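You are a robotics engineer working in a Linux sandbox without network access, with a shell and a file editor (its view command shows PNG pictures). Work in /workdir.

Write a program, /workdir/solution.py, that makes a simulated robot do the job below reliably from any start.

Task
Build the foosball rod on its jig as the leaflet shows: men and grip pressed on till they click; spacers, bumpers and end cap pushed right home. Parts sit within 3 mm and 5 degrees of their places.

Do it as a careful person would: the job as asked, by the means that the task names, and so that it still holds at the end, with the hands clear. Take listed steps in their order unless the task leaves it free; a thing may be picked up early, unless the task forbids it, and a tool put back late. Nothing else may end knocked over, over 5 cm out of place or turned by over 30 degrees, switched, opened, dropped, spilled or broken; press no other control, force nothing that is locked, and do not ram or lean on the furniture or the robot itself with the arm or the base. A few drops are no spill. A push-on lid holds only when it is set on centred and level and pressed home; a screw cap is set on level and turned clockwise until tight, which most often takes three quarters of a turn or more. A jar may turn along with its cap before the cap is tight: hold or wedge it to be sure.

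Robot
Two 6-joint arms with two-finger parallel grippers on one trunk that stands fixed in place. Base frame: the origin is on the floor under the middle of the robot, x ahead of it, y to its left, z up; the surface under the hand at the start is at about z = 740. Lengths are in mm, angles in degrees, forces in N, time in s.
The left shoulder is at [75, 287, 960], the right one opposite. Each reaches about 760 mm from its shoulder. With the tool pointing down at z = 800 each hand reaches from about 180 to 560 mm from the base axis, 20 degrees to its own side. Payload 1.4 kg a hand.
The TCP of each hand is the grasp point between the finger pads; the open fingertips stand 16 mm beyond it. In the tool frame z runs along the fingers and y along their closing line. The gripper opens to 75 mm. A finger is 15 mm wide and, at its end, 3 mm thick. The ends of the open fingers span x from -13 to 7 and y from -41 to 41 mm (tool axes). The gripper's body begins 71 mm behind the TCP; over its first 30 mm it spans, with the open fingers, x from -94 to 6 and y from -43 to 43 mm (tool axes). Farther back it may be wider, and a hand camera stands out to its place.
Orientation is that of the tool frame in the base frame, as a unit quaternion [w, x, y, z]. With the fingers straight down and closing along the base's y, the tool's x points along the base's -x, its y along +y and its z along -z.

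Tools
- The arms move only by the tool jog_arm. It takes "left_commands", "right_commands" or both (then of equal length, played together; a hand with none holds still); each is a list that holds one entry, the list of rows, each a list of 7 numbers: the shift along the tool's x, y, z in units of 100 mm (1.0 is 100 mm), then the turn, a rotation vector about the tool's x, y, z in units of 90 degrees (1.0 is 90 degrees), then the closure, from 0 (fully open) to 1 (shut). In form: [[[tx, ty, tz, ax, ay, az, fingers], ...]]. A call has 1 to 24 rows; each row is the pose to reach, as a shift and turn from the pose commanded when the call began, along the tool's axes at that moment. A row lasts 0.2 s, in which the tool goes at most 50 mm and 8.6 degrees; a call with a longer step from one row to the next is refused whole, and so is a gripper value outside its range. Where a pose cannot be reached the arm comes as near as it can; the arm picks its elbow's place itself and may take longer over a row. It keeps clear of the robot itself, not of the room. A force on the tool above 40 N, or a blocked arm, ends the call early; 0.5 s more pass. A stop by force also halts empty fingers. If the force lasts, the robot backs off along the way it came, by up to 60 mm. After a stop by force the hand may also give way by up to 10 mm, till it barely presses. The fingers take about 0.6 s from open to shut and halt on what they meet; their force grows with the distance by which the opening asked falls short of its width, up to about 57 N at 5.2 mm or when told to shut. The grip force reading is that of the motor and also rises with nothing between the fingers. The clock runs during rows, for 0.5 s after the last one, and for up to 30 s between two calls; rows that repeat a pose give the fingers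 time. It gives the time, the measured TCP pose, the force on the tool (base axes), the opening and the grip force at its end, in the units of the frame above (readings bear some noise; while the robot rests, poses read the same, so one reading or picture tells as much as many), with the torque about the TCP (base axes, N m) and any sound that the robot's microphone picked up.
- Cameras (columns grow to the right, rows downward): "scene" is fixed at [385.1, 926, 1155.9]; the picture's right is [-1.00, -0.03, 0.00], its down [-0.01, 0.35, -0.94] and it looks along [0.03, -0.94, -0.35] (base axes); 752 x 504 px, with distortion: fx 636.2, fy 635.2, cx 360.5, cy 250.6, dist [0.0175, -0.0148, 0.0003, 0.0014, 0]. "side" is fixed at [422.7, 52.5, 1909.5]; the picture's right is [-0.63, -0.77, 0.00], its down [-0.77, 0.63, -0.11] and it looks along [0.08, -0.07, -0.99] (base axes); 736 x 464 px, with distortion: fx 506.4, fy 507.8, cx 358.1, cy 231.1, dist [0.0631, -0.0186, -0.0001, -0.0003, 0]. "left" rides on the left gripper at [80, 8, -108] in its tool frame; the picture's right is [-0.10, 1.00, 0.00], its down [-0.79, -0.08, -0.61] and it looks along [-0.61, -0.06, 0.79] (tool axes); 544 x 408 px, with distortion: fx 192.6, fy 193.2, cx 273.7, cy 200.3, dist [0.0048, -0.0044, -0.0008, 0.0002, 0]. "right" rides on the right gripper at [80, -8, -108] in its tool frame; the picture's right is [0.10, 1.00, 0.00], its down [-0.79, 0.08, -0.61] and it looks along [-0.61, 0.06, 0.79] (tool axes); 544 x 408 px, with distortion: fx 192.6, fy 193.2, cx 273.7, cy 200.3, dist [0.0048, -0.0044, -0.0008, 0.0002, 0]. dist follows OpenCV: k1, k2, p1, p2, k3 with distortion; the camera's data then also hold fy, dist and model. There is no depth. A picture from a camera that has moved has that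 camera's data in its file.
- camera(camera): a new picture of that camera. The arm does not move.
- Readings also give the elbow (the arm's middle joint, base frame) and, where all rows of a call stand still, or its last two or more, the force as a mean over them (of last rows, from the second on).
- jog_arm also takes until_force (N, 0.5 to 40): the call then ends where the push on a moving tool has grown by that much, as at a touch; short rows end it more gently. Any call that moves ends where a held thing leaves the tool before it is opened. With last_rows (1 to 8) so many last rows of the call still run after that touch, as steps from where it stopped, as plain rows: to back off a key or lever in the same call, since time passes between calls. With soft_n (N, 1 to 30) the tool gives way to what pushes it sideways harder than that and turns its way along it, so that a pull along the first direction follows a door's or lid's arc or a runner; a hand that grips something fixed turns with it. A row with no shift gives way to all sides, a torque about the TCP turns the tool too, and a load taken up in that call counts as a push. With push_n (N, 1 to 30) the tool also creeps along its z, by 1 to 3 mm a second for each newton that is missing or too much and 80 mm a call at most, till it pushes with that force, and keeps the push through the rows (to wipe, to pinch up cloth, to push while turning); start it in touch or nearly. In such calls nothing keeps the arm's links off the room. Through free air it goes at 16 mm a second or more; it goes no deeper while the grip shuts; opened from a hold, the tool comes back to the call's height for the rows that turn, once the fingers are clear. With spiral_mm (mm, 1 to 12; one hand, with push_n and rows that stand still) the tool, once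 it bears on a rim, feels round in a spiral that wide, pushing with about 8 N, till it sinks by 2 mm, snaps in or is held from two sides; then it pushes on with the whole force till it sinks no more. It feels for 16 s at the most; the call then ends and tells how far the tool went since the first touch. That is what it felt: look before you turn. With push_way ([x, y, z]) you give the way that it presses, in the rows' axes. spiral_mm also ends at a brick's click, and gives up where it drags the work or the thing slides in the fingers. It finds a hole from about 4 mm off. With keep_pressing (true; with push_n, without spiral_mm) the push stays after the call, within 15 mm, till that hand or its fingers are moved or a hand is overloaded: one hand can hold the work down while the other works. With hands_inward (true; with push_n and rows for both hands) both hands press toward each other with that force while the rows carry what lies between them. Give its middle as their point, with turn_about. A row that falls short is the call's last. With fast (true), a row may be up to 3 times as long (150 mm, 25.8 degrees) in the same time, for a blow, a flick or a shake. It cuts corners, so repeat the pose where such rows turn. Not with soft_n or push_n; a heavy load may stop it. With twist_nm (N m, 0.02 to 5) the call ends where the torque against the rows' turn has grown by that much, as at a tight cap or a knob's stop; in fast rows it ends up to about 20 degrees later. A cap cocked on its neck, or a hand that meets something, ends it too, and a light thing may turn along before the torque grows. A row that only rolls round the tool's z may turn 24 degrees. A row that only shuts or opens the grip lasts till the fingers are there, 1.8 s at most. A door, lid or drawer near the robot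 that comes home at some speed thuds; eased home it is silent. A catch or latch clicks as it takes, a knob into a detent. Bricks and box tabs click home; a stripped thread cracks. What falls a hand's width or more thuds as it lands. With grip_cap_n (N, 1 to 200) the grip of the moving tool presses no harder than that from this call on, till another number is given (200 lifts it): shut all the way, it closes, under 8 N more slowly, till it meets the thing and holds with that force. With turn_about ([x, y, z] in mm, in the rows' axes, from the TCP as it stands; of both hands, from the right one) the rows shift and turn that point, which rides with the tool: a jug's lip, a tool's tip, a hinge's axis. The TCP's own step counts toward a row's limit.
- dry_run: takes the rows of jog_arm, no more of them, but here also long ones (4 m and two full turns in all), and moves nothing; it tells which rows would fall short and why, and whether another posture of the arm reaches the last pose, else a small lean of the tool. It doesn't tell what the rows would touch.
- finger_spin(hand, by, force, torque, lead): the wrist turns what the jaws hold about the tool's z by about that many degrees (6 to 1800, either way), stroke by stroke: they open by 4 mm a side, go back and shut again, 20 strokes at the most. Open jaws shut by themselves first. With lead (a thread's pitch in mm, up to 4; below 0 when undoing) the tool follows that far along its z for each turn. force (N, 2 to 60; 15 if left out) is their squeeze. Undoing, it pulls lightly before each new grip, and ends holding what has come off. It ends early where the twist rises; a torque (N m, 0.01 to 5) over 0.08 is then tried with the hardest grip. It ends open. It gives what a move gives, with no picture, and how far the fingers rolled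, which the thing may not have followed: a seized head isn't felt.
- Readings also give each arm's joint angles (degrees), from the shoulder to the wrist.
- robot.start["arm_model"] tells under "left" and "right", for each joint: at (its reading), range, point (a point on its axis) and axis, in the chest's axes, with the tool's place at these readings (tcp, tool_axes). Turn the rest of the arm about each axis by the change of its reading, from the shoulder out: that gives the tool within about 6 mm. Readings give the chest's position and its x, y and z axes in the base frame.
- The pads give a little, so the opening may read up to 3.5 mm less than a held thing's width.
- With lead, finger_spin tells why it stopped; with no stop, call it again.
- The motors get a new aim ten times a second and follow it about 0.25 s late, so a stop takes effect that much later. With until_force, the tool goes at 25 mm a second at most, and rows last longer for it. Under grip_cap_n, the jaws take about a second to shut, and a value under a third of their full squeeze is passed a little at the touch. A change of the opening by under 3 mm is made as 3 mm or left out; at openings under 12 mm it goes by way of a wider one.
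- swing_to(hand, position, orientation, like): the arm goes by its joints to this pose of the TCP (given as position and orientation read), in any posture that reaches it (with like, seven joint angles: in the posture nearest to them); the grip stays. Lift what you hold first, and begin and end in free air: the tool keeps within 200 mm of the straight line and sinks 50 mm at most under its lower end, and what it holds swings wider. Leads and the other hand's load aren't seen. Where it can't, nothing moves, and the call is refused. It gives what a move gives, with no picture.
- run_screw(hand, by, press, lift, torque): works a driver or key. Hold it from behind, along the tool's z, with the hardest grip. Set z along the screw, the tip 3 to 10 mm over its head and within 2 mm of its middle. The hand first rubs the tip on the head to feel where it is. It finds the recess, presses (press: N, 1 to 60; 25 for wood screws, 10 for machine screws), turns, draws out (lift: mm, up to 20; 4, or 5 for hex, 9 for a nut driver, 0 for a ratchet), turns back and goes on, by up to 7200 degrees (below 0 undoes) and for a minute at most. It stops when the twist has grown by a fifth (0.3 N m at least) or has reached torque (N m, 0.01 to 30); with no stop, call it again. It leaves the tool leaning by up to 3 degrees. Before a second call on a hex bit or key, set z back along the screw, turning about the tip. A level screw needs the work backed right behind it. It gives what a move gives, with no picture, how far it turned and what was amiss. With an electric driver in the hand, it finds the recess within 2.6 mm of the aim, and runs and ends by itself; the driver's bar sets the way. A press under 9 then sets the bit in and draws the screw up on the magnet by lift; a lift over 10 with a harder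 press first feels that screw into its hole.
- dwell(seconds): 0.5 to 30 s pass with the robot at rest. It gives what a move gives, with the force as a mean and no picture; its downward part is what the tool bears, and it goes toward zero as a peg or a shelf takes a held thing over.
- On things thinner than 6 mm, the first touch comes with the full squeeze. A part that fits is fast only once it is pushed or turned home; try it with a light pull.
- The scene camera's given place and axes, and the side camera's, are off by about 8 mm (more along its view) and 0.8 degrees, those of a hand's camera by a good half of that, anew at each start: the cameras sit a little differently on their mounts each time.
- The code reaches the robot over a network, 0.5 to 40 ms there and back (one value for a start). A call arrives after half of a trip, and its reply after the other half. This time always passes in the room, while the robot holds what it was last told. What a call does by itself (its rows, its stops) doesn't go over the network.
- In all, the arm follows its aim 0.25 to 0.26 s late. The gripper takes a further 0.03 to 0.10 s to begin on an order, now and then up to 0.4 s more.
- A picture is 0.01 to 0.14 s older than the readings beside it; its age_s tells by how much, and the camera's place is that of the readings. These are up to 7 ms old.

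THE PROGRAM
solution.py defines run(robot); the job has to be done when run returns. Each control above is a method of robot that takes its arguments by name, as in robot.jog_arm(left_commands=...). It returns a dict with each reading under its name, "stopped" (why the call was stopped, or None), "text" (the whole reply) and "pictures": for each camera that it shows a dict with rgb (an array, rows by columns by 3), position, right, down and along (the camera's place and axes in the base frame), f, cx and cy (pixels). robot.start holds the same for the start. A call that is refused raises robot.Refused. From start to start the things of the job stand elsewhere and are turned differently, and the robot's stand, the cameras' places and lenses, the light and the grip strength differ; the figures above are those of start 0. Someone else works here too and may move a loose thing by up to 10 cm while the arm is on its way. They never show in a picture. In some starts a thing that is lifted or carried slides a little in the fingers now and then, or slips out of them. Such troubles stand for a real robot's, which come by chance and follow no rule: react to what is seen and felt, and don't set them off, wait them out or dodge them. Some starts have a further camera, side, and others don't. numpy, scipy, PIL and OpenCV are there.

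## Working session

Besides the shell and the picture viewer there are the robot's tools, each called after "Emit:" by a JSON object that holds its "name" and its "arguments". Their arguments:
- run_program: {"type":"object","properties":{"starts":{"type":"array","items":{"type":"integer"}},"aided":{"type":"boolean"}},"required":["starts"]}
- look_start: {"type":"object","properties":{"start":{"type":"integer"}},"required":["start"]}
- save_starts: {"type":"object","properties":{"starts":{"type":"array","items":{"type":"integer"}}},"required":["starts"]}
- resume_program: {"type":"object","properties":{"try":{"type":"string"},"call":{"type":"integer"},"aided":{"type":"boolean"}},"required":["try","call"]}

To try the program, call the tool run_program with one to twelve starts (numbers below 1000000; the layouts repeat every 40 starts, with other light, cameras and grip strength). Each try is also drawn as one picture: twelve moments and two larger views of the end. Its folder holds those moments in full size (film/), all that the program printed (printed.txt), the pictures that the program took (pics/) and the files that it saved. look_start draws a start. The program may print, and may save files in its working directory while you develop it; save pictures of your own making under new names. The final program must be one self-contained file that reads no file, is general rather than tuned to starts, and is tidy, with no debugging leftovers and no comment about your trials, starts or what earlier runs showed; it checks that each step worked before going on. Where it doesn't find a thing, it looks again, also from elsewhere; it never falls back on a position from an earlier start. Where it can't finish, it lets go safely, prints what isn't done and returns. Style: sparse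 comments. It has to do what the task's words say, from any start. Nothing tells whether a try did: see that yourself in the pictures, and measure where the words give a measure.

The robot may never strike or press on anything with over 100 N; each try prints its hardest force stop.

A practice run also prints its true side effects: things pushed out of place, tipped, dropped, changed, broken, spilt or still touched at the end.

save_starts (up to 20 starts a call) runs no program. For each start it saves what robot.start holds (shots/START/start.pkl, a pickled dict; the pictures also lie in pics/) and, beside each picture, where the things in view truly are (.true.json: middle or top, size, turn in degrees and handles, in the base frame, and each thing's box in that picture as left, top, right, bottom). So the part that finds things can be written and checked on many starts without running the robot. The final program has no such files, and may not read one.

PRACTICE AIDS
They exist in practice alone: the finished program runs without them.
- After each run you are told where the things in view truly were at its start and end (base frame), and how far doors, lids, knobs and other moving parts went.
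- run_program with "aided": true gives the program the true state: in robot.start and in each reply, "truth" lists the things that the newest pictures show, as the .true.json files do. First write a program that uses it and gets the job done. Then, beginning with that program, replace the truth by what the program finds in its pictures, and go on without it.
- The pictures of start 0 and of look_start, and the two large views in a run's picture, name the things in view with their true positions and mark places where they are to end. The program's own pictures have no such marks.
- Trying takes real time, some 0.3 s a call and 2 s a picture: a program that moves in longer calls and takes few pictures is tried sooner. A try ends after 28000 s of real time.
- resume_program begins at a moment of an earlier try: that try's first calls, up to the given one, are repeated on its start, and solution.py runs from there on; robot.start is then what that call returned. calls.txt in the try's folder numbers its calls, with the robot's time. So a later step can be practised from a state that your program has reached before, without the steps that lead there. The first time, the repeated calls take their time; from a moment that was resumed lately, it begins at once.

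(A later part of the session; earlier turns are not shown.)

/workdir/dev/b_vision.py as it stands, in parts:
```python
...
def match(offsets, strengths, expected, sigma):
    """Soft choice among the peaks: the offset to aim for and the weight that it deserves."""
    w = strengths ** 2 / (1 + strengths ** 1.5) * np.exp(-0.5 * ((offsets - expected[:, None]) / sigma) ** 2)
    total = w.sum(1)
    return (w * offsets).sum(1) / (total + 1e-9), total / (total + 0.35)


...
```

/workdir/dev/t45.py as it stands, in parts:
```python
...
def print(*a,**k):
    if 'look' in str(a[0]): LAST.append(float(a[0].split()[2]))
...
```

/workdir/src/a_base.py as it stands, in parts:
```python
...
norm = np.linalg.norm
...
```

View /workdir/v/a.png

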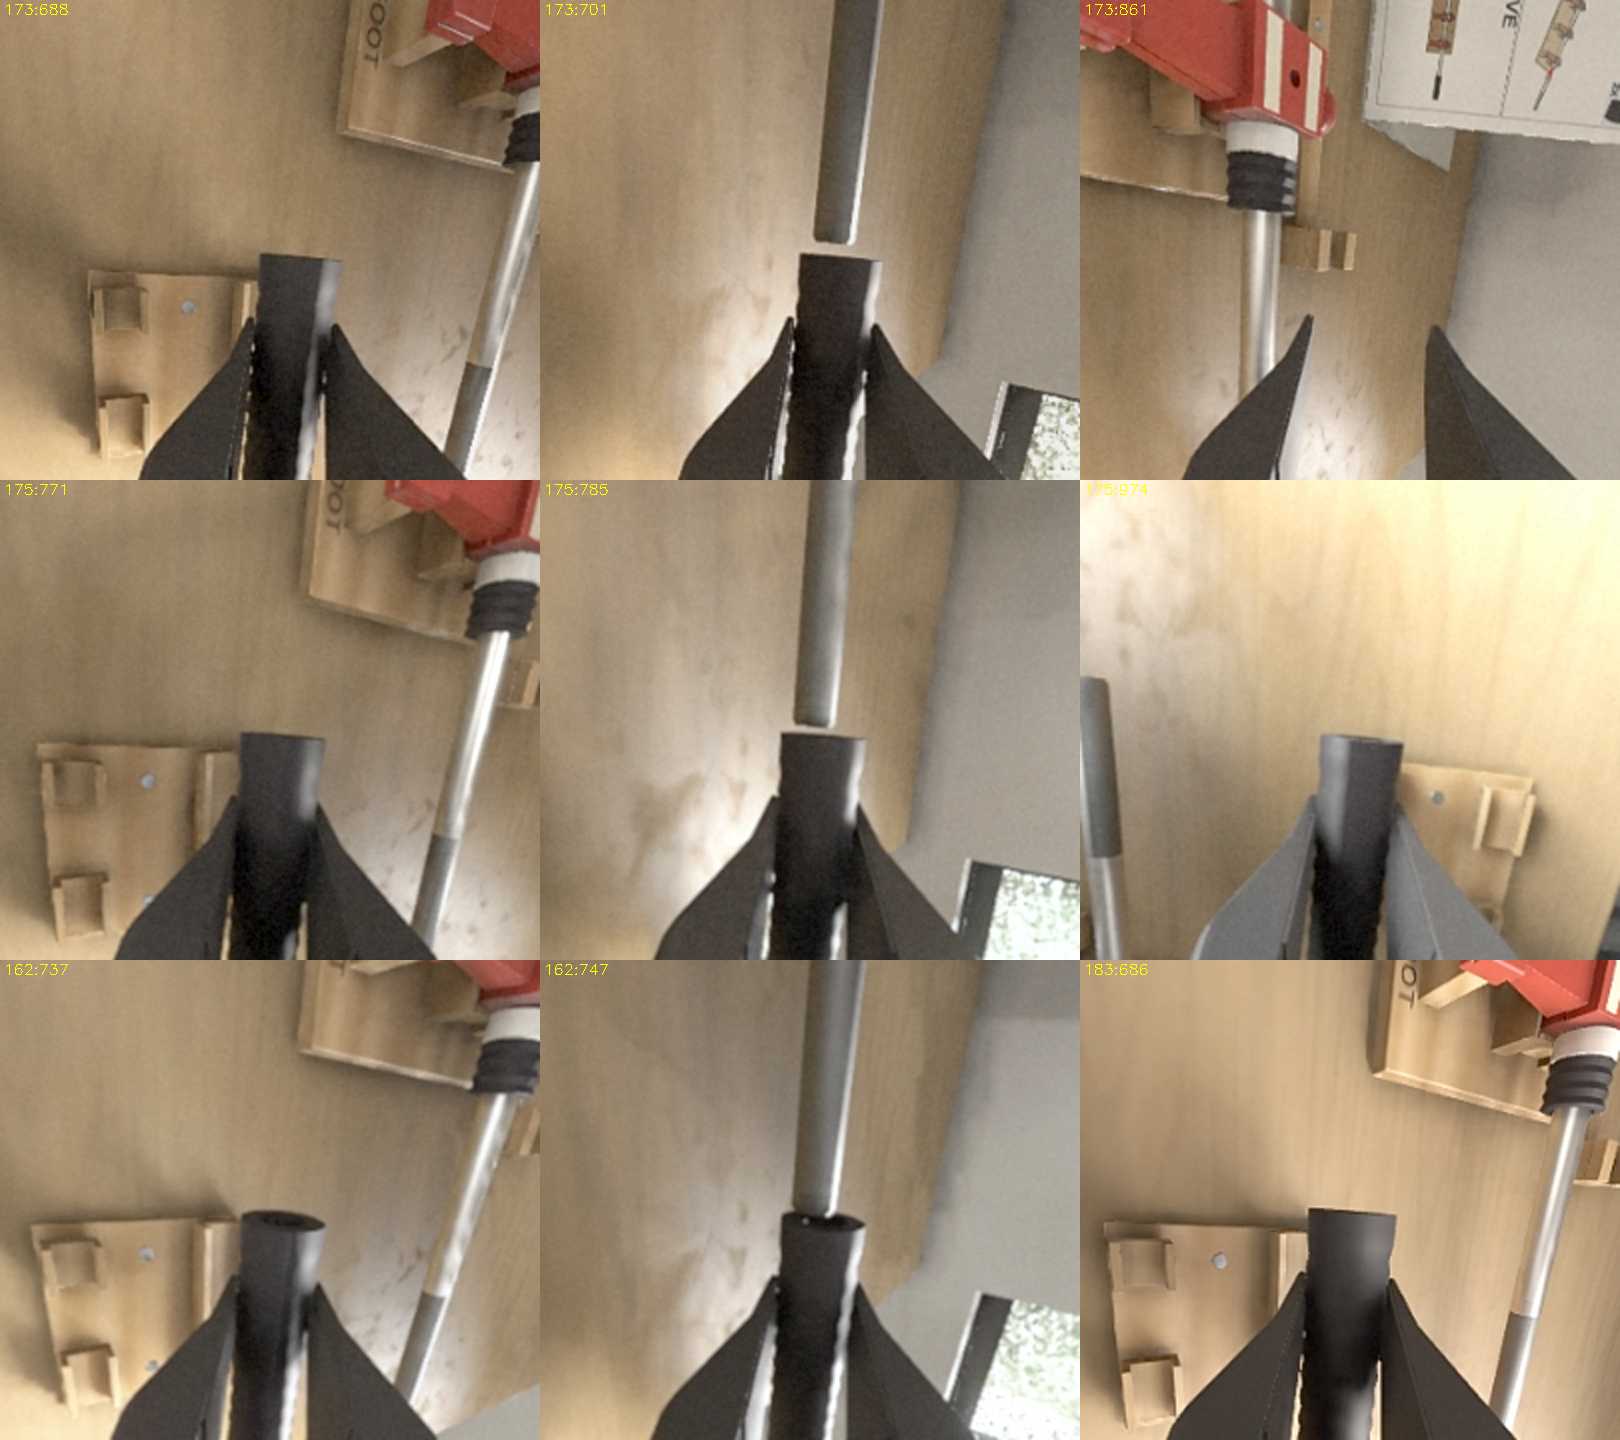

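```bash
cd /workdir; cat > dev/t9.py <<'E'
import re,glob,numpy as np,sys
np.set_printoptions(precision=1,suppress=True,linewidth=250)
def vec(s): return [np.array(list(map(float,m.split()))) for m in re.findall(r'\[([^\]]*)\]',s)]
for f in sorted(glob.glob('/workdir/runs/03[456]_start*/log.txt')):
    kind=None; taps=[]
    def flush(res):
        global taps
        if taps and (kind=='grip' and len(taps)>1 or len(taps)>2): print(f[14:26],kind,len(taps),' '.join(f'({a[0]:.1f},{a[1]:.1f})' for a in taps),res)
        taps=[]
    for l in open(f):
        m=re.match(r'(spacer|bumper|cap|grip) at',l)
        if m: flush('FAIL'); kind=m.group(1)
        if l.startswith('TAP'): a,d=vec(l); goal=a-d; taps.append(a)
        if l.startswith('    bore'): taps[-1]=goal+vec(l)[1][:2]
        if l.startswith('RESULT'): flush(vec(l)[0][:2])
    flush('FAIL')
E
python3 dev/t9.py; grep -n "def at_rest" -B22 -A28 src/f_find.py
```

```text
034_start130 spacer 6 (0.0,1.5) (0.3,-3.9) (0.1,2.4) (1.7,-3.1) (1.4,0.2) (-1.0,-0.5) [-2.4  1.1]
034_start134 bumper 4 (-0.9,1.8) (2.4,0.9) (2.0,0.7) (0.2,-1.5) [ 1.3 -2.2]
034_start134 cap 3 (0.3,-2.9) (-2.9,4.0) (0.5,0.0) [0.2 0.7]
034_start134 grip 2 (1.9,2.7) (1.6,-0.5) [ 3.1 -2. ]
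034_start137 grip 2 (0.3,3.5) (-0.8,-1.4) [-1.5 -0.7]
034_start139 cap 3 (0.5,-2.5) (0.3,-1.1) (0.7,1.4) [-0.3  2.2]
034_start142 grip 2 (-1.2,1.4) (3.8,-0.9) [ 5.2 -2.2]
034_start145 grip 6 (1.3,2.5) (1.9,1.3) (1.0,1.9) (-1.6,-2.4) (-0.7,0.2) (3.6,-0.8) [ 5.3 -1.8]
035_start160 grip 3 (0.8,4.5) (-0.1,-1.0) (0.2,-1.1) FAIL
035_start161 grip 2 (0.3,2.2) (2.0,-0.5) [ 3.6 -2. ]
035_start162 grip 10 (-1.2,-1.8) (1.7,0.9) (0.3,4.3) (-1.1,0.1) (1.7,1.8) (1.2,-0.7) (2.2,-1.6) (-1.9,3.2) (5.7,0.6) (-5.4,-3.4) [-4.8 -2.8]
035_start164 spacer 9 (-0.4,1.9) (-0.2,-0.3) (-0.4,2.3) (3.7,-3.8) (4.7,-1.5) (4.4,-2.5) (3.0,-1.7) (3.1,1.0) (1.5,0.0) [-0.9  3.1]
035_start164 grip 3 (0.5,3.0) (1.8,2.1) (0.3,-1.6) [ 1.7 -1.9]
035_start165 grip 3 (0.9,1.1) (-3.0,-0.9) (2.6,-1.2) [ 3.4 -1.4]
035_start166 grip 2 (-0.9,0.3) (2.2,-0.6) [ 2.3 -0. ]
035_start170 cap 4 (0.4,-1.5) (1.4,-2.6) (0.2,0.4) (2.5,0.5) [3.5 0.3]
035_start170 grip 4 (0.3,1.7) (1.0,2.3) (-0.1,-0.8) (3.8,-0.4) [ 5.9 -1.2]
035_start171 grip 4 (-0.6,0.3) (2.7,3.2) (1.9,2.6) (3.3,-1.5) [ 4.1 -2.8]
036_start173 grip 10 (-0.2,-1.0) (0.1,1.9) (3.2,-3.0) (3.4,1.4) (1.2,2.3) (1.2,-2.0) (-1.6,1.1) (0.9,0.9) (4.4,1.7) (-1.9,-2.5) FAIL
036_start173 grip 10 (0.3,-1.9) (1.2,3.4) (0.0,0.0) (0.5,1.6) (2.7,-0.8) (-3.0,-2.6) (0.5,3.4) (-3.0,-2.3) (-1.4,2.4) (-0.8,2.5) FAIL
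036_start173 grip 10 (0.3,0.8) (1.0,2.0) (0.7,-3.4) (1.5,0.5) (-2.0,-2.5) (-0.8,2.0) (1.5,4.3) (-1.1,0.4) (1.8,-1.4) (3.6,-3.5) FAIL
036_start173 grip 10 (1.0,1.6) (-0.7,-2.2) (2.1,1.4) (-2.1,2.2) (1.1,-1.7) (-0.4,0.0) (2.1,-0.3) (-2.4,2.2) (-3.0,-5.9) (-1.9,-0.7) FAIL
036_start173 grip 11 (-1.4,-3.6) (2.4,7.1) (0.2,-1.1) (-1.0,-4.2) (1.8,2.7) (-0.8,4.6) (-0.3,4.1) (0.9,1.8) (0.0,0.7) (3.5,0.2) (-1.2,-1.6) FAIL
036_start173 grip 3 (1.2,-1.5) (-0.3,0.4) (0.2,0.0) FAIL
036_start173 grip 9 (-0.6,0.1) (2.7,2.9) (1.5,-1.1) (0.3,0.9) (2.0,-2.9) (3.6,5.5) (2.8,0.5) (-1.3,-2.6) (-4.2,-3.9) [-4.1 -5. ]
036_start175 spacer 7 (-2.4,2.3) (2.6,-2.8) (2.8,-4.4) (1.8,-0.8) (-3.9,4.8) (-2.1,1.4) (0.0,0.0) [3.4 0.4]
036_start175 grip 11 (-0.1,-0.8) (-0.1,1.3) (2.8,0.4) (0.7,-1.0) (-1.7,1.7) (-2.7,0.6) (3.0,-0.8) (2.4,-1.1) (-2.4,-1.7) (0.8,2.1) (0.0,-2.9) FAIL
036_start176 spacer 5 (0.0,-0.5) (2.2,2.0) (0.5,-1.5) (0.2,-1.1) (-1.5,1.0) [-4.   1.8]
036_start176 grip 2 (-2.6,-0.4) (2.1,1.7) [4.3 0.4]
036_start180 grip 2 (0.0,1.2) (2.8,-1.6) [ 4.3 -2.3]
036_start182 bumper 7 (0.4,2.4) (0.3,0.0) (2.9,1.1) (-4.3,-3.0) (-1.2,0.1) (1.6,-0.8) (0.2,-1.1) [ 0.2 -1.6]
036_start182 grip 3 (-1.3,-1.6) (1.7,3.3) (3.1,-0.7) [ 4.3 -1.1]
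036_start184 grip 6 (-0.6,-0.7) (1.3,1.9) (1.3,-2.1) (4.8,4.2) (2.7,0.8) (-3.4,-0.7) [-1.8 -1.7]
213-            w = eye.astype(np.float32) - c
214-            s, slope = (w * a).sum(1, keepdims=True), a @ rays.T + 1e-7
215-            A, B, C = 1.00001 - slope ** 2, w @ rays.T - s * slope, (w * w).sum(1, keepdims=True) - s * s
216-            t0, t1 = (-shape.half - s) / slope, (shape.half - s) / slope
217-            nearest, first, last = (np.sqrt(np.abs((A * t + 2 * B) * t + C))
218-                                    for t in (np.clip(-B / A, np.minimum(t0, t1), np.maximum(t0, t1)), t0, t1))
219-            inside = np.minimum(shape.radius - nearest, np.maximum(first, last) - shape.bore + 9 * (not shape.bore))
220-            total = total + np.clip(inside * 0.7 + 0.5, 0, 1) @ value / len(samples)
221-        if shape is SHAPES["bumper"]:
222-            total = total + sum(ribbing(view, along(c, a)) for view in views) / len(views)
223-        return total
224-
225-    axes = unit(rng.standard_normal((400, 3)) * ([1, 1, 0.2] if shape.half > 20 else 1))
226-    trials = np.c_[centre + rng.standard_normal((400, 3)) * scatter * 0.6, axes]
227-    for k in range(7):
228-        best = trials[np.argsort(-score(trials))[:max(8, 30 - 5 * k)]]
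229-        noise = rng.standard_normal((160, 6)) * np.r_[[scatter * 0.5] * 3, [3 / size] * 3] * 0.68 ** k
230-        trials = np.r_[best, best[rng.integers(len(best), size=160)] + noise]
231-        trials[:, 3:] = unit(trials[:, 3:])
232-    return along(best[0, :3], best[0, 3:]), float(score(best[:1])[0])
233-
234-
235:def at_rest(kind, M):
236-    """The pose of a loose tube, set level or upright where it nearly is, and down on what bears it."""
237-    shape, (x, y, z), axis = SHAPES[kind], place(M), M[:3, 2]
238-    # On the open table there is nothing to lean on.
239-    lean, height = (25, 8) if x > -90 and abs(y) > 330 else (8, 4)
240-    axis = unit(axis * ([1, 1, 0] if abs(axis[2]) < sin(lean - 1) else EZ if abs(axis[2]) > cos(lean + 2) else 1))
241-    floor = 3.3 * (-198 < x < -110 and 350 < abs(y) < 440)
242-    levels = np.array([floor + shape.half * abs(axis[2]) + shape.radius * norm(axis[:2]), CRADLES[kind][2], z + height])
243-    k = np.abs(levels - z).argmin()
244-    a = np.cross(M[:3, 2], axis)
245-    return pose([x, y, levels[k] if k < 2 else z], turn(np.degrees(a)) @ M[:3, :3])
246-
247-
248-def mouth_first(shape, M, views, others):
249-    """The pose of a cap or grip, turned so that its z leaves the end that shows a dark bore."""
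250-    vote = -(0.12 if M[2, 3] > 24 else 0.02) * np.sign(M[1, 3]) * M[1, 2]
251-    for end in (1, -1):
252-        total, weight = 0, 0.1
253-        for view in views:
254-            bore, rim = (carry(M, circle(r, end * shape.half, 12)) for r in (4.5, shape.radius / 2 + 4))
255-            facing, far = end * unit(view.eye - bore.mean(0)) @ M[:3, 2], norm(bore - view.eye, axis=1)
256-            if (facing > 0.2 and view.inside(view.project(rim)).all()
257-                    and (cast([*others, *view.hand], view.eye, unit(bore - view.eye))[0] > far).all()):
258-                dark, light = (np.percentile(view.sample(view.light, view.project(points)), 30) + 3 for points in (bore, rim))
259-                w = (facing * 300 / far[0]) ** 2
260-                total, weight = total + w * np.clip(0.87 - dark / light, -0.15, 0.3), weight + w
261-        vote += end * total / weight
262-        print(f"      end {end * M[:3, 2].round(1)} {total / weight:.2f} {weight:.1f}")  #D
263-    return M if vote > 0 else M @ rx(180)
```

```bash
cd /workdir; for d in runs/03[456]_start*; do sed -n '/^grip at/,$p' $d/log.txt | grep "refind\|gripped\|in hand\|RESULT" | sed 's/.*in hand/ih/' | awk -v d=${d:5} 'NR<=6{s=s" |"$0} /RESULT/{r=$0} END{print d, s, r}' | sed 's/ 0\.[0-9][0-9] 0\.[0-9][0-9] 0\.[0-9][0-9]\( 0\.[0-9][0-9] 0\.[0-9][0-9]\)\?//g; s/  */ /g' | cut -c1-330; done
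```

```text
034_start128 | refind 0.51 109 [-0.6 -1.3 0.1 -2.3 -0.2 -1.5] | refind 0.57 152 [-0.1 1. -0.1 -2.4 -0.3 0. ] | gripped 29.1 0 [-1.3 -0.8 -0.3 0.1 1.1 0.2] |ih 0 0.64 80 [-0.4 -0. -1.1 0.2 -1.7 -0.4] |ih 0 0.55 78 [-0.5 -0.1 -1.2 0.2 -0.9 -0.4] |ih 0 0.58 79 [-0.4 -0.1 -1. 0.2 -1.6 -0.4] RESULT [ 1.1 -2.4 76.7] True
034_start129 
034_start130 | refind 0.75 122 [-0.5 0.1 0.4 -0.3 -0.3 -0.6] | refind 0.75 155 [ 0.1 -0. 0.3 -0.5 -0.3 -0.1] | gripped 32.4 0 [-2.2 1.1 -1.2 0.5 0.8 0.3] |ih 0 0.76 123 [ 0.4 -0. 1.1 -0. 0.2 -0. ] |ih 0 0.66 124 [ 0.4 0. 1.1 0. 0.2 -0.1] |ih 0 0.67 123 [ 0.4 -0. 1.1 0. 0.3 -0. ] RESULT [ 1.5 -0.9 80.3] True
034_start131 | refind 0.72 117 [-0.3 -0.2 0.1 -0.8 0. 0. ] | refind 0.65 139 [-0. 0.3 0. -0.9 0.3 -0.1] | gripped 32.9 0 [-1.9 0.4 -2.1 0.2 0.4 0.2] |ih 0 0.74 84 [ 0.6 -0. 1.6 0. -0.7 -0.1] |ih 0 0.66 84 [ 0.6 -0. 1.7 -0. -0.6 0. ] |ih 0 0.69 84 [ 0.6 -0. 1.6 -0. -0.6 0. ] RESULT [ 1.5 -1. 77.6] True
034_start132 | refind 0.76 118 [-0.4 -0.1 0.4 -1.5 -0.8 -0.5] | refind 0.78 148 [-0. 0.2 0.1 -1.3 -0.1 0. ] | gripped 29.0 0 [-2. -0.8 -0.4 -0.4 0.5 0.3] |ih 0 0.77 113 [-0. 0.2 -1.7 0.1 -0.3 -0.3] |ih 0 0.67 112 [-0. 0.2 -1.7 0.1 -0.3 -0.3] |ih 0 0.68 111 [-0. 0.2 -1.6 0.1 -0.3 -0.3] RESULT [-0.3 0.5 75.8] True
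034_start134 | refind 0.74 110 [-0.2 -0.1 0.1 -1.8 0.4 -0.7] | refind 0.67 135 [ 0.1 0.3 0.2 -1. -1.3 0.5] | gripped 29.4 0 [-1.6 0.1 -1.1 0.3 2.2 -0. ] |ih 0 0.75 85 [-0. 0. -0.3 0.1 0.2 -0.3] |ih 0 0.67 87 [-0.1 -0. -0.5 0.1 1. -0.3] |ih 0 0.71 86 [-0.1 -0. -0.5 0.1 0.9 -0.3] RESULT [ 3.1 -2. 80.7] True
034_start135 | refind 0.70 111 [-0.4 -0.2 0.3 -1.6 0.1 -1. ] | refind 0.69 125 [ 0.2 0.5 0. -1.5 0.3 0.1] | gripped 32.9 0 [-2.1 1.1 -1.5 -0.4 0.5 0. ] |ih 0 0.67 89 [ 0.1 -0.1 0.6 0. 7.4 -0.2] |ih 0 0.53 88 [-0.2 -0.1 -0.3 0. 2.2 -0.1] |ih 0 0.53 88 [-0.2 -0. -0.5 0. 1.4 -0.2] RESULT [-0.4 0.2 75.9] True
034_start137 | refind 0.71 98 [ 0. 0.2 0.2 -0.2 0.3 0.2] | refind 0.71 113 [ 0.2 0. 0.2 -0.6 -0.2 -0.1] | gripped 29.4 0 [-3. 0.2 0.3 0.6 1.1 -0. ] |ih 0 0.76 97 [ 0. 0.2 -1.3 0. -0.1 -0.7] |ih 0 0.56 97 [-0. -0.1 0.2 -0. -0.4 0.1] |ih 0 0.48 96 [-0. -0.1 0.2 -0. -0.4 0.1] RESULT [-1.5 -0.7 77.2] True
034_start139 | refind 0.73 119 [-0.3 0.3 0.2 -0.7 0. -0.7] | refind 0.73 135 [ 0.2 0.1 0.2 -0.7 0.2 0.3] | gripped 30.6 0 [-1.7 -0.3 0.2 -0. 0.5 -0. ] |ih 0 0.76 110 [-0.6 0.1 -1.1 0. -0. -0.3] |ih 0 0.56 109 [-0.4 -0. -1.2 0. -0.1 -0.2] |ih 0 0.55 108 [-0.5 0. -1.3 0. 0. -0.2] RESULT [ 1.5 -0.1 73.8] True
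034_start142 | refind 0.74 115 [-0.6 -0.1 0.3 -1. 0.7 -0.5] | refind 0.75 146 [ 0.3 0.4 0.2 -1.7 -0.2 -0.3] | gripped 32.4 0 [-2.8 -0.3 -1.6 0. 0.7 0.6] |ih 0 0.77 91 [-0.2 0. -0.8 0.1 -0.2 -0.3] |ih 0 0.65 93 [-0.3 0. -0.9 0.1 0.4 -0.2] |ih 0 0.68 93 [-0.3 0. -0.9 0.1 0.2 -0.2] RESULT [ 5.2 -2.2 77.7] True
034_start143 | refind 0.65 111 [-0.2 -0.1 0.2 -0.8 1. -0.9] | refind 0.65 130 [ 0. 0.4 0.2 -0.5 -0.9 0.1] | gripped 33.6 0 [-2.8 -0.2 -2.9 0. 1.9 -0.1] |ih 0 0.69 82 [-0.4 -0.1 -0.4 0. 0.5 -0.1] |ih 0 0.69 80 [-0.4 -0.3 0.1 0. -0. -0.1] |ih 0 0.70 81 [-0.3 -0.3 0.2 0. -0.8 -0.1] RESULT [ 3.2 -2.5 80.9] True
034_start145 | refind 0.63 112 [-0. -0. 0. -1.3 -2.1 -0.5] | refind 0.63 118 [ 0.1 0.5 -0.2 -0.4 -0.9 0.5] | gripped 33.9 0 [-2.4 -0. -1.9 0.3 1.6 -0.3] |ih 0 0.65 77 [-0.8 -0.1 -1.2 -0. 1.5 0. ] |ih 0 0.66 75 [-0.8 -0.2 -0.9 -0. 1. 0. ] |ih 0 0.68 75 [-0.7 -0.1 -0.8 -0. 0.9 0.1] RESULT [ 5.3 -1.8 77. ] True
035_start160 | refind 0.70 116 [ 0.6 -0.1 0.2 -0.4 0. -0.4] | refind 0.68 141 [-0.3 0.2 0.2 0.2 0.9 0.4] | gripped 30.4 0 [-2.7 0.2 -1.6 0.1 -0.3 -0.2] |ih 0 0.74 103 [ 0.6 0.2 0.6 0.2 -0.4 -0.4] |ih 0 0.52 83 [ 0.4 -0.1 1.1 0.2 -1.3 -0.4] |ih 0 0.57 103 [ 0.4 -0.2 1.7 0.1 -0.5 -0.4] RESULT [ 0.9 0.4 80.2] True
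035_start161 | refind 0.69 113 [-0. -0.8 0.1 -1.2 0.3 -0.1] | refind 0.68 122 [ 0. 0.1 0. -0.9 0.2 0.2] | gripped 32.6 0 [-3. -0.5 -2.3 0.4 0.9 0.4] |ih 0 0.71 79 [ 0.4 0.1 0.5 0.1 0.7 -0.2] |ih 0 0.67 101 [ 0.4 0.2 0.7 0.1 0.9 -0.2] |ih 0 0.69 79 [ 0.4 0.2 0.6 0. 0.8 -0.1] RESULT [ 3.6 -2. 80.3] True
035_start162 | refind 0.43 112 [ 0.1 0.1 0.1 -0.6 0.4 0. ] | refind 0.45 117 [ 0. -0.2 0.1 -0.1 0.7 -0. ] | gripped 32.6 0 [-2.8 0.8 -1.9 0.2 -0. 0.1] |ih 0 0.45 80 [ 0.1 -0. 1. 0. 0.4 -0.3] |ih 0 0.55 74 [-0.1 -0.5 2.1 -0.1 1.8 0.3] |ih 0 0.71 71 [-0.2 -0.5 2.9 0.1 -3.4 -0.3] RESULT [-4.8 -2.8 78.9] True
035_start163 | refind 0.74 111 [-0.3 -0.4 0.3 -0.5 1.9 -0.2] | refind 0.70 124 [ 0.3 0.1 -0. -0. 0. 0.4] | gripped 31.1 0 [-2. 0.2 -2.5 -0.2 1. -0.2] |ih 0 0.75 83 [ 0.2 0.1 -0.2 0.1 2. -0.5] |ih 0 0.78 83 [ 0.1 0.1 -0.3 0.1 2.2 -0.5] |ih 0 0.73 84 [ 0.1 0.1 -0.4 0.1 1.8 -0.5] RESULT [-1.6 -1.2 81.3] True
035_start164 | refind 0.70 116 [ 0.1 -0.1 0.1 -1.3 0.3 -1.5] | refind 0.71 148 [ 0.2 0.6 0. -1.3 -0.6 0.1] | gripped 30.7 0 [-4.1 -0.6 -3.1 -0.1 1.5 -0. ] |ih 0 0.67 90 [-0.6 0.1 -2.4 0.1 -0.2 -0.1] |ih 0 0.68 89 [-0.7 0.2 -2.7 0. 0.4 -0.1] |ih 0 0.72 91 [-0.1 0. -0.5 0. 1.6 -0. ] RESULT [ 1.7 -1.9 77.7] True
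035_start165 | refind 0.69 118 [-0.2 0. 0.1 -0.8 -0.6 -1.2] | refind 0.69 148 [-0.3 0.2 0.4 -0.2 -0.4 0.6] | gripped 33.3 0 [-3.4 0.3 -1.4 0.3 1.2 -0.1] |ih 0 0.71 89 [-0.3 -0.1 -0.1 0. 0.6 -0.1] |ih 0 0.71 87 [-0.4 -0.1 -0.3 0. 1.3 -0.1] |ih 0 0.72 88 [-0.4 -0.1 -0.2 0. 0.9 -0.1] RESULT [ 3.4 -1.4 74.6] True
035_start166 | refind 0.72 111 [-0.9 0.7 0.1 -0.7 1.4 -0.8] | refind 0.73 117 [-0.2 -0.1 -0. -0.4 -0.2 0.4] | gripped 32.2 0 [-2.1 0.3 -0.9 0.2 0.8 -0.4] |ih 0 0.70 86 [ 0.2 -0. 0.6 0. 1.1 -0.2] |ih 0 0.65 90 [ 0.1 -0.2 0.7 -0. 3.6 0.3] |ih 0 0.68 90 [ 0.1 -0.1 0.8 -0. 2.7 0.2] RESULT [ 2.3 -0. 85.9] True
035_start167 | refind 0.71 115 [-0.5 -0.2 0.1 -0.2 0.2 0.3] | refind 0.69 130 [ 0.1 0.3 0.2 -0.5 0.5 -0.2] | gripped 32.8 0 [-2.3 -0.4 -1.8 0.7 0.4 0.6] |ih 0 0.73 101 [ 0.9 0.1 1.7 0. 0.4 -0.2] |ih 0 0.50 101 [ 0.9 0.1 2.1 0. -0.1 -0.1] |ih 0 0.50 102 [ 0.9 0.1 2.2 0. -0.1 -0.1] RESULT [-0.6 -1.5 77.7] True
035_start168 | refind 0.72 108 [ 0.2 0.3 0.1 -1.5 -1.5 -0.6] | refind 0.72 129 [ 0.1 0.2 -0. -0.8 -0.2 0.5] | gripped 33.2 0 [-2.9 -0.2 -1.6 0.5 1.2 0.2] |ih 0 0.69 92 [ 0.2 -0. 0.9 0.1 -0.1 -0.3] |ih 0 0.61 92 [ 0.6 0. 1.7 -0. 0.5 -0. ] |ih 0 0.66 90 [ 0.5 -0. 1.8 -0. 0.6 0.1] RESULT [-0.5 -3.2 75.7] True
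035_start169 
035_start170 | refind 0.63 114 [ 0.2 0.3 0. -1. 0.9 -0.6] | refind 0.61 123 [-0.2 0.3 -0. -0.6 0. 0.6] | gripped 35.3 0 [-2.6 0.6 -2.2 -0.2 0.6 -0.7] |ih 0 0.71 101 [ 0.3 0.2 1.6 0.1 0. -0.2] |ih 0 0.59 98 [ 0.3 0.2 1.4 0.1 -0.1 -0.3] |ih 0 0.59 98 [ 0.3 0.2 1.4 0.1 -0.1 -0.3] RESULT [ 5.9 -1.2 80.4] True
035_start171 | refind 0.76 111 [-0.4 -0.3 0.1 -0.7 0.1 -0.6] | refind 0.74 128 [ 0.1 0.4 -0. -0.4 -0.1 0.1] | gripped 32.5 0 [-3.1 -0. -1.9 0.2 0.7 0.1] |ih 0 0.77 80 [ 0.3 -0.1 1.5 0.1 0.9 -0.4] |ih 0 0.74 82 [ 0.3 0. 1.1 0.1 1.5 -0.3] |ih 0 0.78 81 [ 0.3 -0. 1.2 0.1 1.2 -0.3] RESULT [ 4.1 -2.8 79.7] True
036_start172 
036_start173 | refind 0.50 98 [-7.6 0.3 -0.5 0.8 -0.9 0.6] | refind 0.46 122 [-0.9 -0.6 0.2 -1.7 0.4 -1.2] | gripped 29.5 0 [ 4.6 0.6 2.1 0.6 -1.1 1. ] |ih 0 0.55 77 [-0. -0. 0.5 0. -1. -0.1] |ih 3 0.72 93 [-2.9 -0.8 9.1 -0. 0.2 -0.1] |ih 0 0.72 76 [-0.5 -0.1 0.9 0. -0.4 0. ] RESULT [-4.1 -5. 77.4] True
036_start174 | refind 0.76 117 [ 0. -0.1 0.4 -1.9 -0.5 -0.5] | refind 0.78 147 [-0.1 0.4 0.4 -2.2 -1.2 -0.1] | gripped 29.2 0 [-0.4 0.4 -1.1 -0. 1.7 0.4] |ih 0 0.78 96 [-0.1 0. -1. 0.1 0.2 -0.3] |ih 0 0.77 95 [-0.1 0.1 -1. 0.1 0.5 -0.2] |ih 0 0.77 95 [-0.1 0. -1. 0.1 0.6 -0.2] RESULT [ 2.8 -0.4 79.3] True
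036_start175 | refind 0.53 109 [-0.1 -0.4 0.1 -1. 0.2 0.6] | refind 0.65 121 [-0.1 0.5 0. -2. 0. -0.4] | gripped 30.0 0 [-4.1 1.3 -0.9 0.2 1.2 0.4] |ih 0 0.61 90 [ 0.6 0.1 1.4 0.2 -1.4 -0.6] |ih 0 0.63 99 [-0.4 -0.7 2.7 0. -0.1 0. ] |ih 0 0.64 82 [-0.5 -0.3 0.9 0.1 -0.8 -0. ] RESULT [ 0.9 -2.1 79.7] True
036_start176 | refind 0.74 118 [-0.6 0.2 0.4 -0.7 -0.2 0.7] | refind 0.67 143 [ 0.3 0.3 0. -0.8 0. -0.2] | gripped 33.4 0 [-1. -0.1 -1.9 -0.1 0.7 -0. ] |ih 0 0.78 86 [-0. -0. 0.2 0.2 0.4 -0.5] |ih 0 0.67 106 [ 0. -0.1 0.3 0.1 0.5 -0.4] |ih 0 0.70 106 [ 0. -0. 0.3 0.1 0.5 -0.4] RESULT [ 4.3 0.4 79.9] True
036_start177 | refind 0.60 97 [ 0. -0.7 0. 0.9 -0.9 0.7] | refind 0.66 112 [0. 0.1 0.2 0.8 1.2 0.1] | gripped 31.8 0 [-2.3 -0.1 -0.7 0.4 -0.3 -0.5] |ih 0 0.71 99 [ 1. 0.2 2.2 -0. -0.6 -0.3] |ih 0 0.54 98 [ 0. 0. 0.3 -0. -0.7 0. ] |ih 0 0.45 97 [ 0. -0. 0.4 -0. -0.7 0.1] RESULT [-1.1 -1.8 79.9] True
036_start179 
036_start180 | refind 0.65 119 [ 0.1 -0.3 0. -0.5 0.2 -0.1] | refind 0.63 149 [-0.1 0.1 -0. -0.4 -0.1 0.2] | gripped 33.7 0 [-3.2 0.6 -2.6 0.3 1.2 0.3] |ih 0 0.67 107 [-0. 0.1 0.4 0.1 -0.1 -0.3] |ih 0 0.57 107 [ 0. 0.1 0.5 0.1 -0. -0.2] |ih 0 0.61 106 [ 0. 0.2 0.5 0.1 -0. -0.2] RESULT [ 4.3 -2.3 78.5] True
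036_start181 | refind 0.74 116 [ 0.3 0.1 0.2 -0.6 0.2 -1.2] | refind 0.75 149 [-0.4 -0.1 0.4 -0.4 -0. 0.3] | gripped 32.7 0 [-2.7 1.4 -1.8 0.4 0.7 -0.1] |ih 0 0.78 107 [ 0.6 -0.1 2.2 0. -0.2 -0.1] |ih 0 0.81 107 [ 0.6 -0.1 2.1 0. -0.3 -0.1] |ih 0 0.81 107 [ 0.6 -0.1 2.1 0. -0.3 -0.1] RESULT [ 0.3 -1.2 75.9] True
036_start182 | refind 0.73 111 [ 0.1 -0.3 0.3 -0.9 -0.6 -0.5] | refind 0.73 134 [-0.1 0.3 -0. -0.3 -0. 0.3] | gripped 33.5 0 [-2.4 0.8 -1.4 0.6 0.8 0.2] |ih 0 0.75 91 [ 0.2 0. 0.9 0. -0.6 -0.1] |ih 0 0.76 92 [ 0.2 0. 0.8 0. -0.6 -0.1] |ih 0 0.78 92 [ 0.2 0. 0.8 0. -0.7 -0.1] RESULT [ 4.3 -1.1 75.3] True
036_start183 | refind 0.78 117 [ 0.2 -0.7 0.1 -1.5 -0. -0.1] | refind 0.74 147 [-0. 0.3 0.1 -1.3 -0. 0.2] | gripped 31.9 0 [-1.7 1.5 -0.5 0.4 0.7 0.5] |ih 0 0.81 105 [-0. -0.1 -0.2 0.1 -0.9 -0.2] |ih 0 0.74 106 [-0. -0.1 -0.2 0.1 -0.9 -0.2] |ih 0 0.78 106 [-0. -0.1 -0.2 0.1 -0.9 -0.2] RESULT [ 3.6 -0.1 75.8] True
036_start184 | refind 0.75 113 [-0.3 0.1 0.2 -1. 1. -0.5] | refind 0.73 118 [ 0.3 0.2 0. -0.6 -0.1 0.2] | gripped 30.7 0 [-3.5 -0.1 -2.1 -0. 0.7 -0.1] |ih 0 0.74 88 [-0.3 0.2 -1.7 0.2 0.9 -0.4] |ih 1 0.70 103 [ 0.1 0. -0.1 0. -0.1 0. ] |ih 0 0.72 103 [ 0. 0. -0.2 0. -0.1 -0.1] RESULT [-1.8 -1.7 75.2] True
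```

```bash
cd /workdir; cat > dev/t10.py <<'E'
import numpy as np
from numpy.linalg import norm
rng=np.random.default_rng(0)
G=np.array([(1.1,-2.4),(1.5,-.9),(1.5,-1),(-.3,.5),(3.1,-2),(-.4,.2),(-1.5,-.7),(1.5,-.1),(5.2,-2.2),(3.2,-2.5),(5.3,-1.8),(.9,.4),(3.6,-2),(-1.6,-1.2),(1.7,-1.9),(3.4,-1.4),(2.3,0),(-.6,-1.5),(-.5,-3.2),(5.9,-1.2),(4.1,-2.8),(2.8,-.4),(4.3,.4),(-1.1,-1.8),(4.3,-2.3),(.3,-1.2),(4.3,-1.1),(3.6,-.1),(-1.8,-1.7)])-[0.7,-0.5]
BAD=np.array([(-5.3,-4.2),(-5.5,-2.5),(-5,3),(7,0),(0,4.5)])
spots=np.array([(x,y) for x in np.arange(-9,9.1,.5) for y in np.arange(-6,6.1,.5)])
def run(t,c,sc,p,sig,cap,depth=0.9):
    hope=1/(1+norm((spots-c)/sc,axis=1)**2)**p
    for k in range(60):
        b=spots[hope.argmax()]+rng.standard_normal(2)*[1.0,1.4]
        if norm(b-t)<cap and rng.random()<0.9: return k+1
        hope=hope*(1-depth*np.exp(-.5*(norm(spots-b,axis=1)/sig)**2))
    return 60
for c,sc,p,sig in [((.5,0),(4,3),3,1.3),((.5,0),(4,3),2,1.3),((.5,0),(6,3),3,1.7),((.5,0),(6,3),2,1.7),((1,-.5),(6,3),2,1.7),((1,-.5),(6,3),1.5,1.7),((1,-.5),(7,4),2,1.7),((1,-.5),(6,3),2,2.0),((.5,0),(5,3),2,1.5)]:
    a=np.array([run(t,c,sc,p,sig,2) for t in G for _ in range(30)]); b=np.array([[run(t,c,sc,p,sig,2) for _ in range(60)] for t in BAD])
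    r=np.array([run(rng.standard_normal(2)*[1.4,1.2],(.5,0),sc,p,sig,1.7) for _ in range(600)])
    print(c,sc,p,sig,'grip mean %.1f >11: %.3f >19: %.3f'%(a.mean(),(a>11).mean(),(a>19).mean()),'bad',np.median(b,1),'>19 %.2f'%(b>19).mean(),'ring %.1f >11 %.3f >19 %.3f'%(r.mean(),(r>11).mean(),(r>19).mean()))
E
python3 dev/t10.py
```

```text
(0.5, 0) (4, 3) 3 1.3 grip mean 4.3 >11: 0.070 >19: 0.009 bad [39.  25.  22.  23.5 19.5] >19 0.72 ring 3.8 >11 0.047 >19 0.012
(0.5, 0) (4, 3) 2 1.3 grip mean 4.4 >11: 0.061 >19: 0.016 bad [31. 19. 23. 20. 15.] >19 0.55 ring 4.9 >11 0.085 >19 0.037
(0.5, 0) (6, 3) 3 1.7 grip mean 4.1 >11: 0.052 >19: 0.015 bad [25. 15. 16. 10. 20.] >19 0.41 ring 5.6 >11 0.102 >19 0.060
(0.5, 0) (6, 3) 2 1.7 grip mean 5.1 >11: 0.085 >19: 0.034 bad [23.  14.5 12.5  8.  17.5] >19 0.31 ring 7.2 >11 0.155 >19 0.098
(1, -0.5) (6, 3) 2 1.7 grip mean 4.0 >11: 0.045 >19: 0.025 bad [21.  11.  18.   7.5 19. ] >19 0.36 ring 7.0 >11 0.150 >19 0.090
(1, -0.5) (6, 3) 1.5 1.7 grip mean 4.5 >11: 0.070 >19: 0.036 bad [17.  12.  18.   7.  23.5] >19 0.33 ring 9.4 >11 0.213 >19 0.138
(1, -0.5) (7, 4) 2 1.7 grip mean 4.8 >11: 0.076 >19: 0.037 bad [18.5 12.  18.5  9.  16.5] >19 0.32 ring 9.0 >11 0.203 >19 0.135
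(1, -0.5) (6, 3) 2 2.0 grip mean 5.3 >11: 0.095 >19: 0.061 bad [19. 13. 15.  7. 18.] >19 0.32 ring 8.7 >11 0.200 >19 0.133
(0.5, 0) (5, 3) 2 1.5 grip mean 4.0 >11: 0.038 >19: 0.017 bad [24.  13.5 15.  14.  18. ] >19 0.35 ring 5.4 >11 0.075 >19 0.052
```

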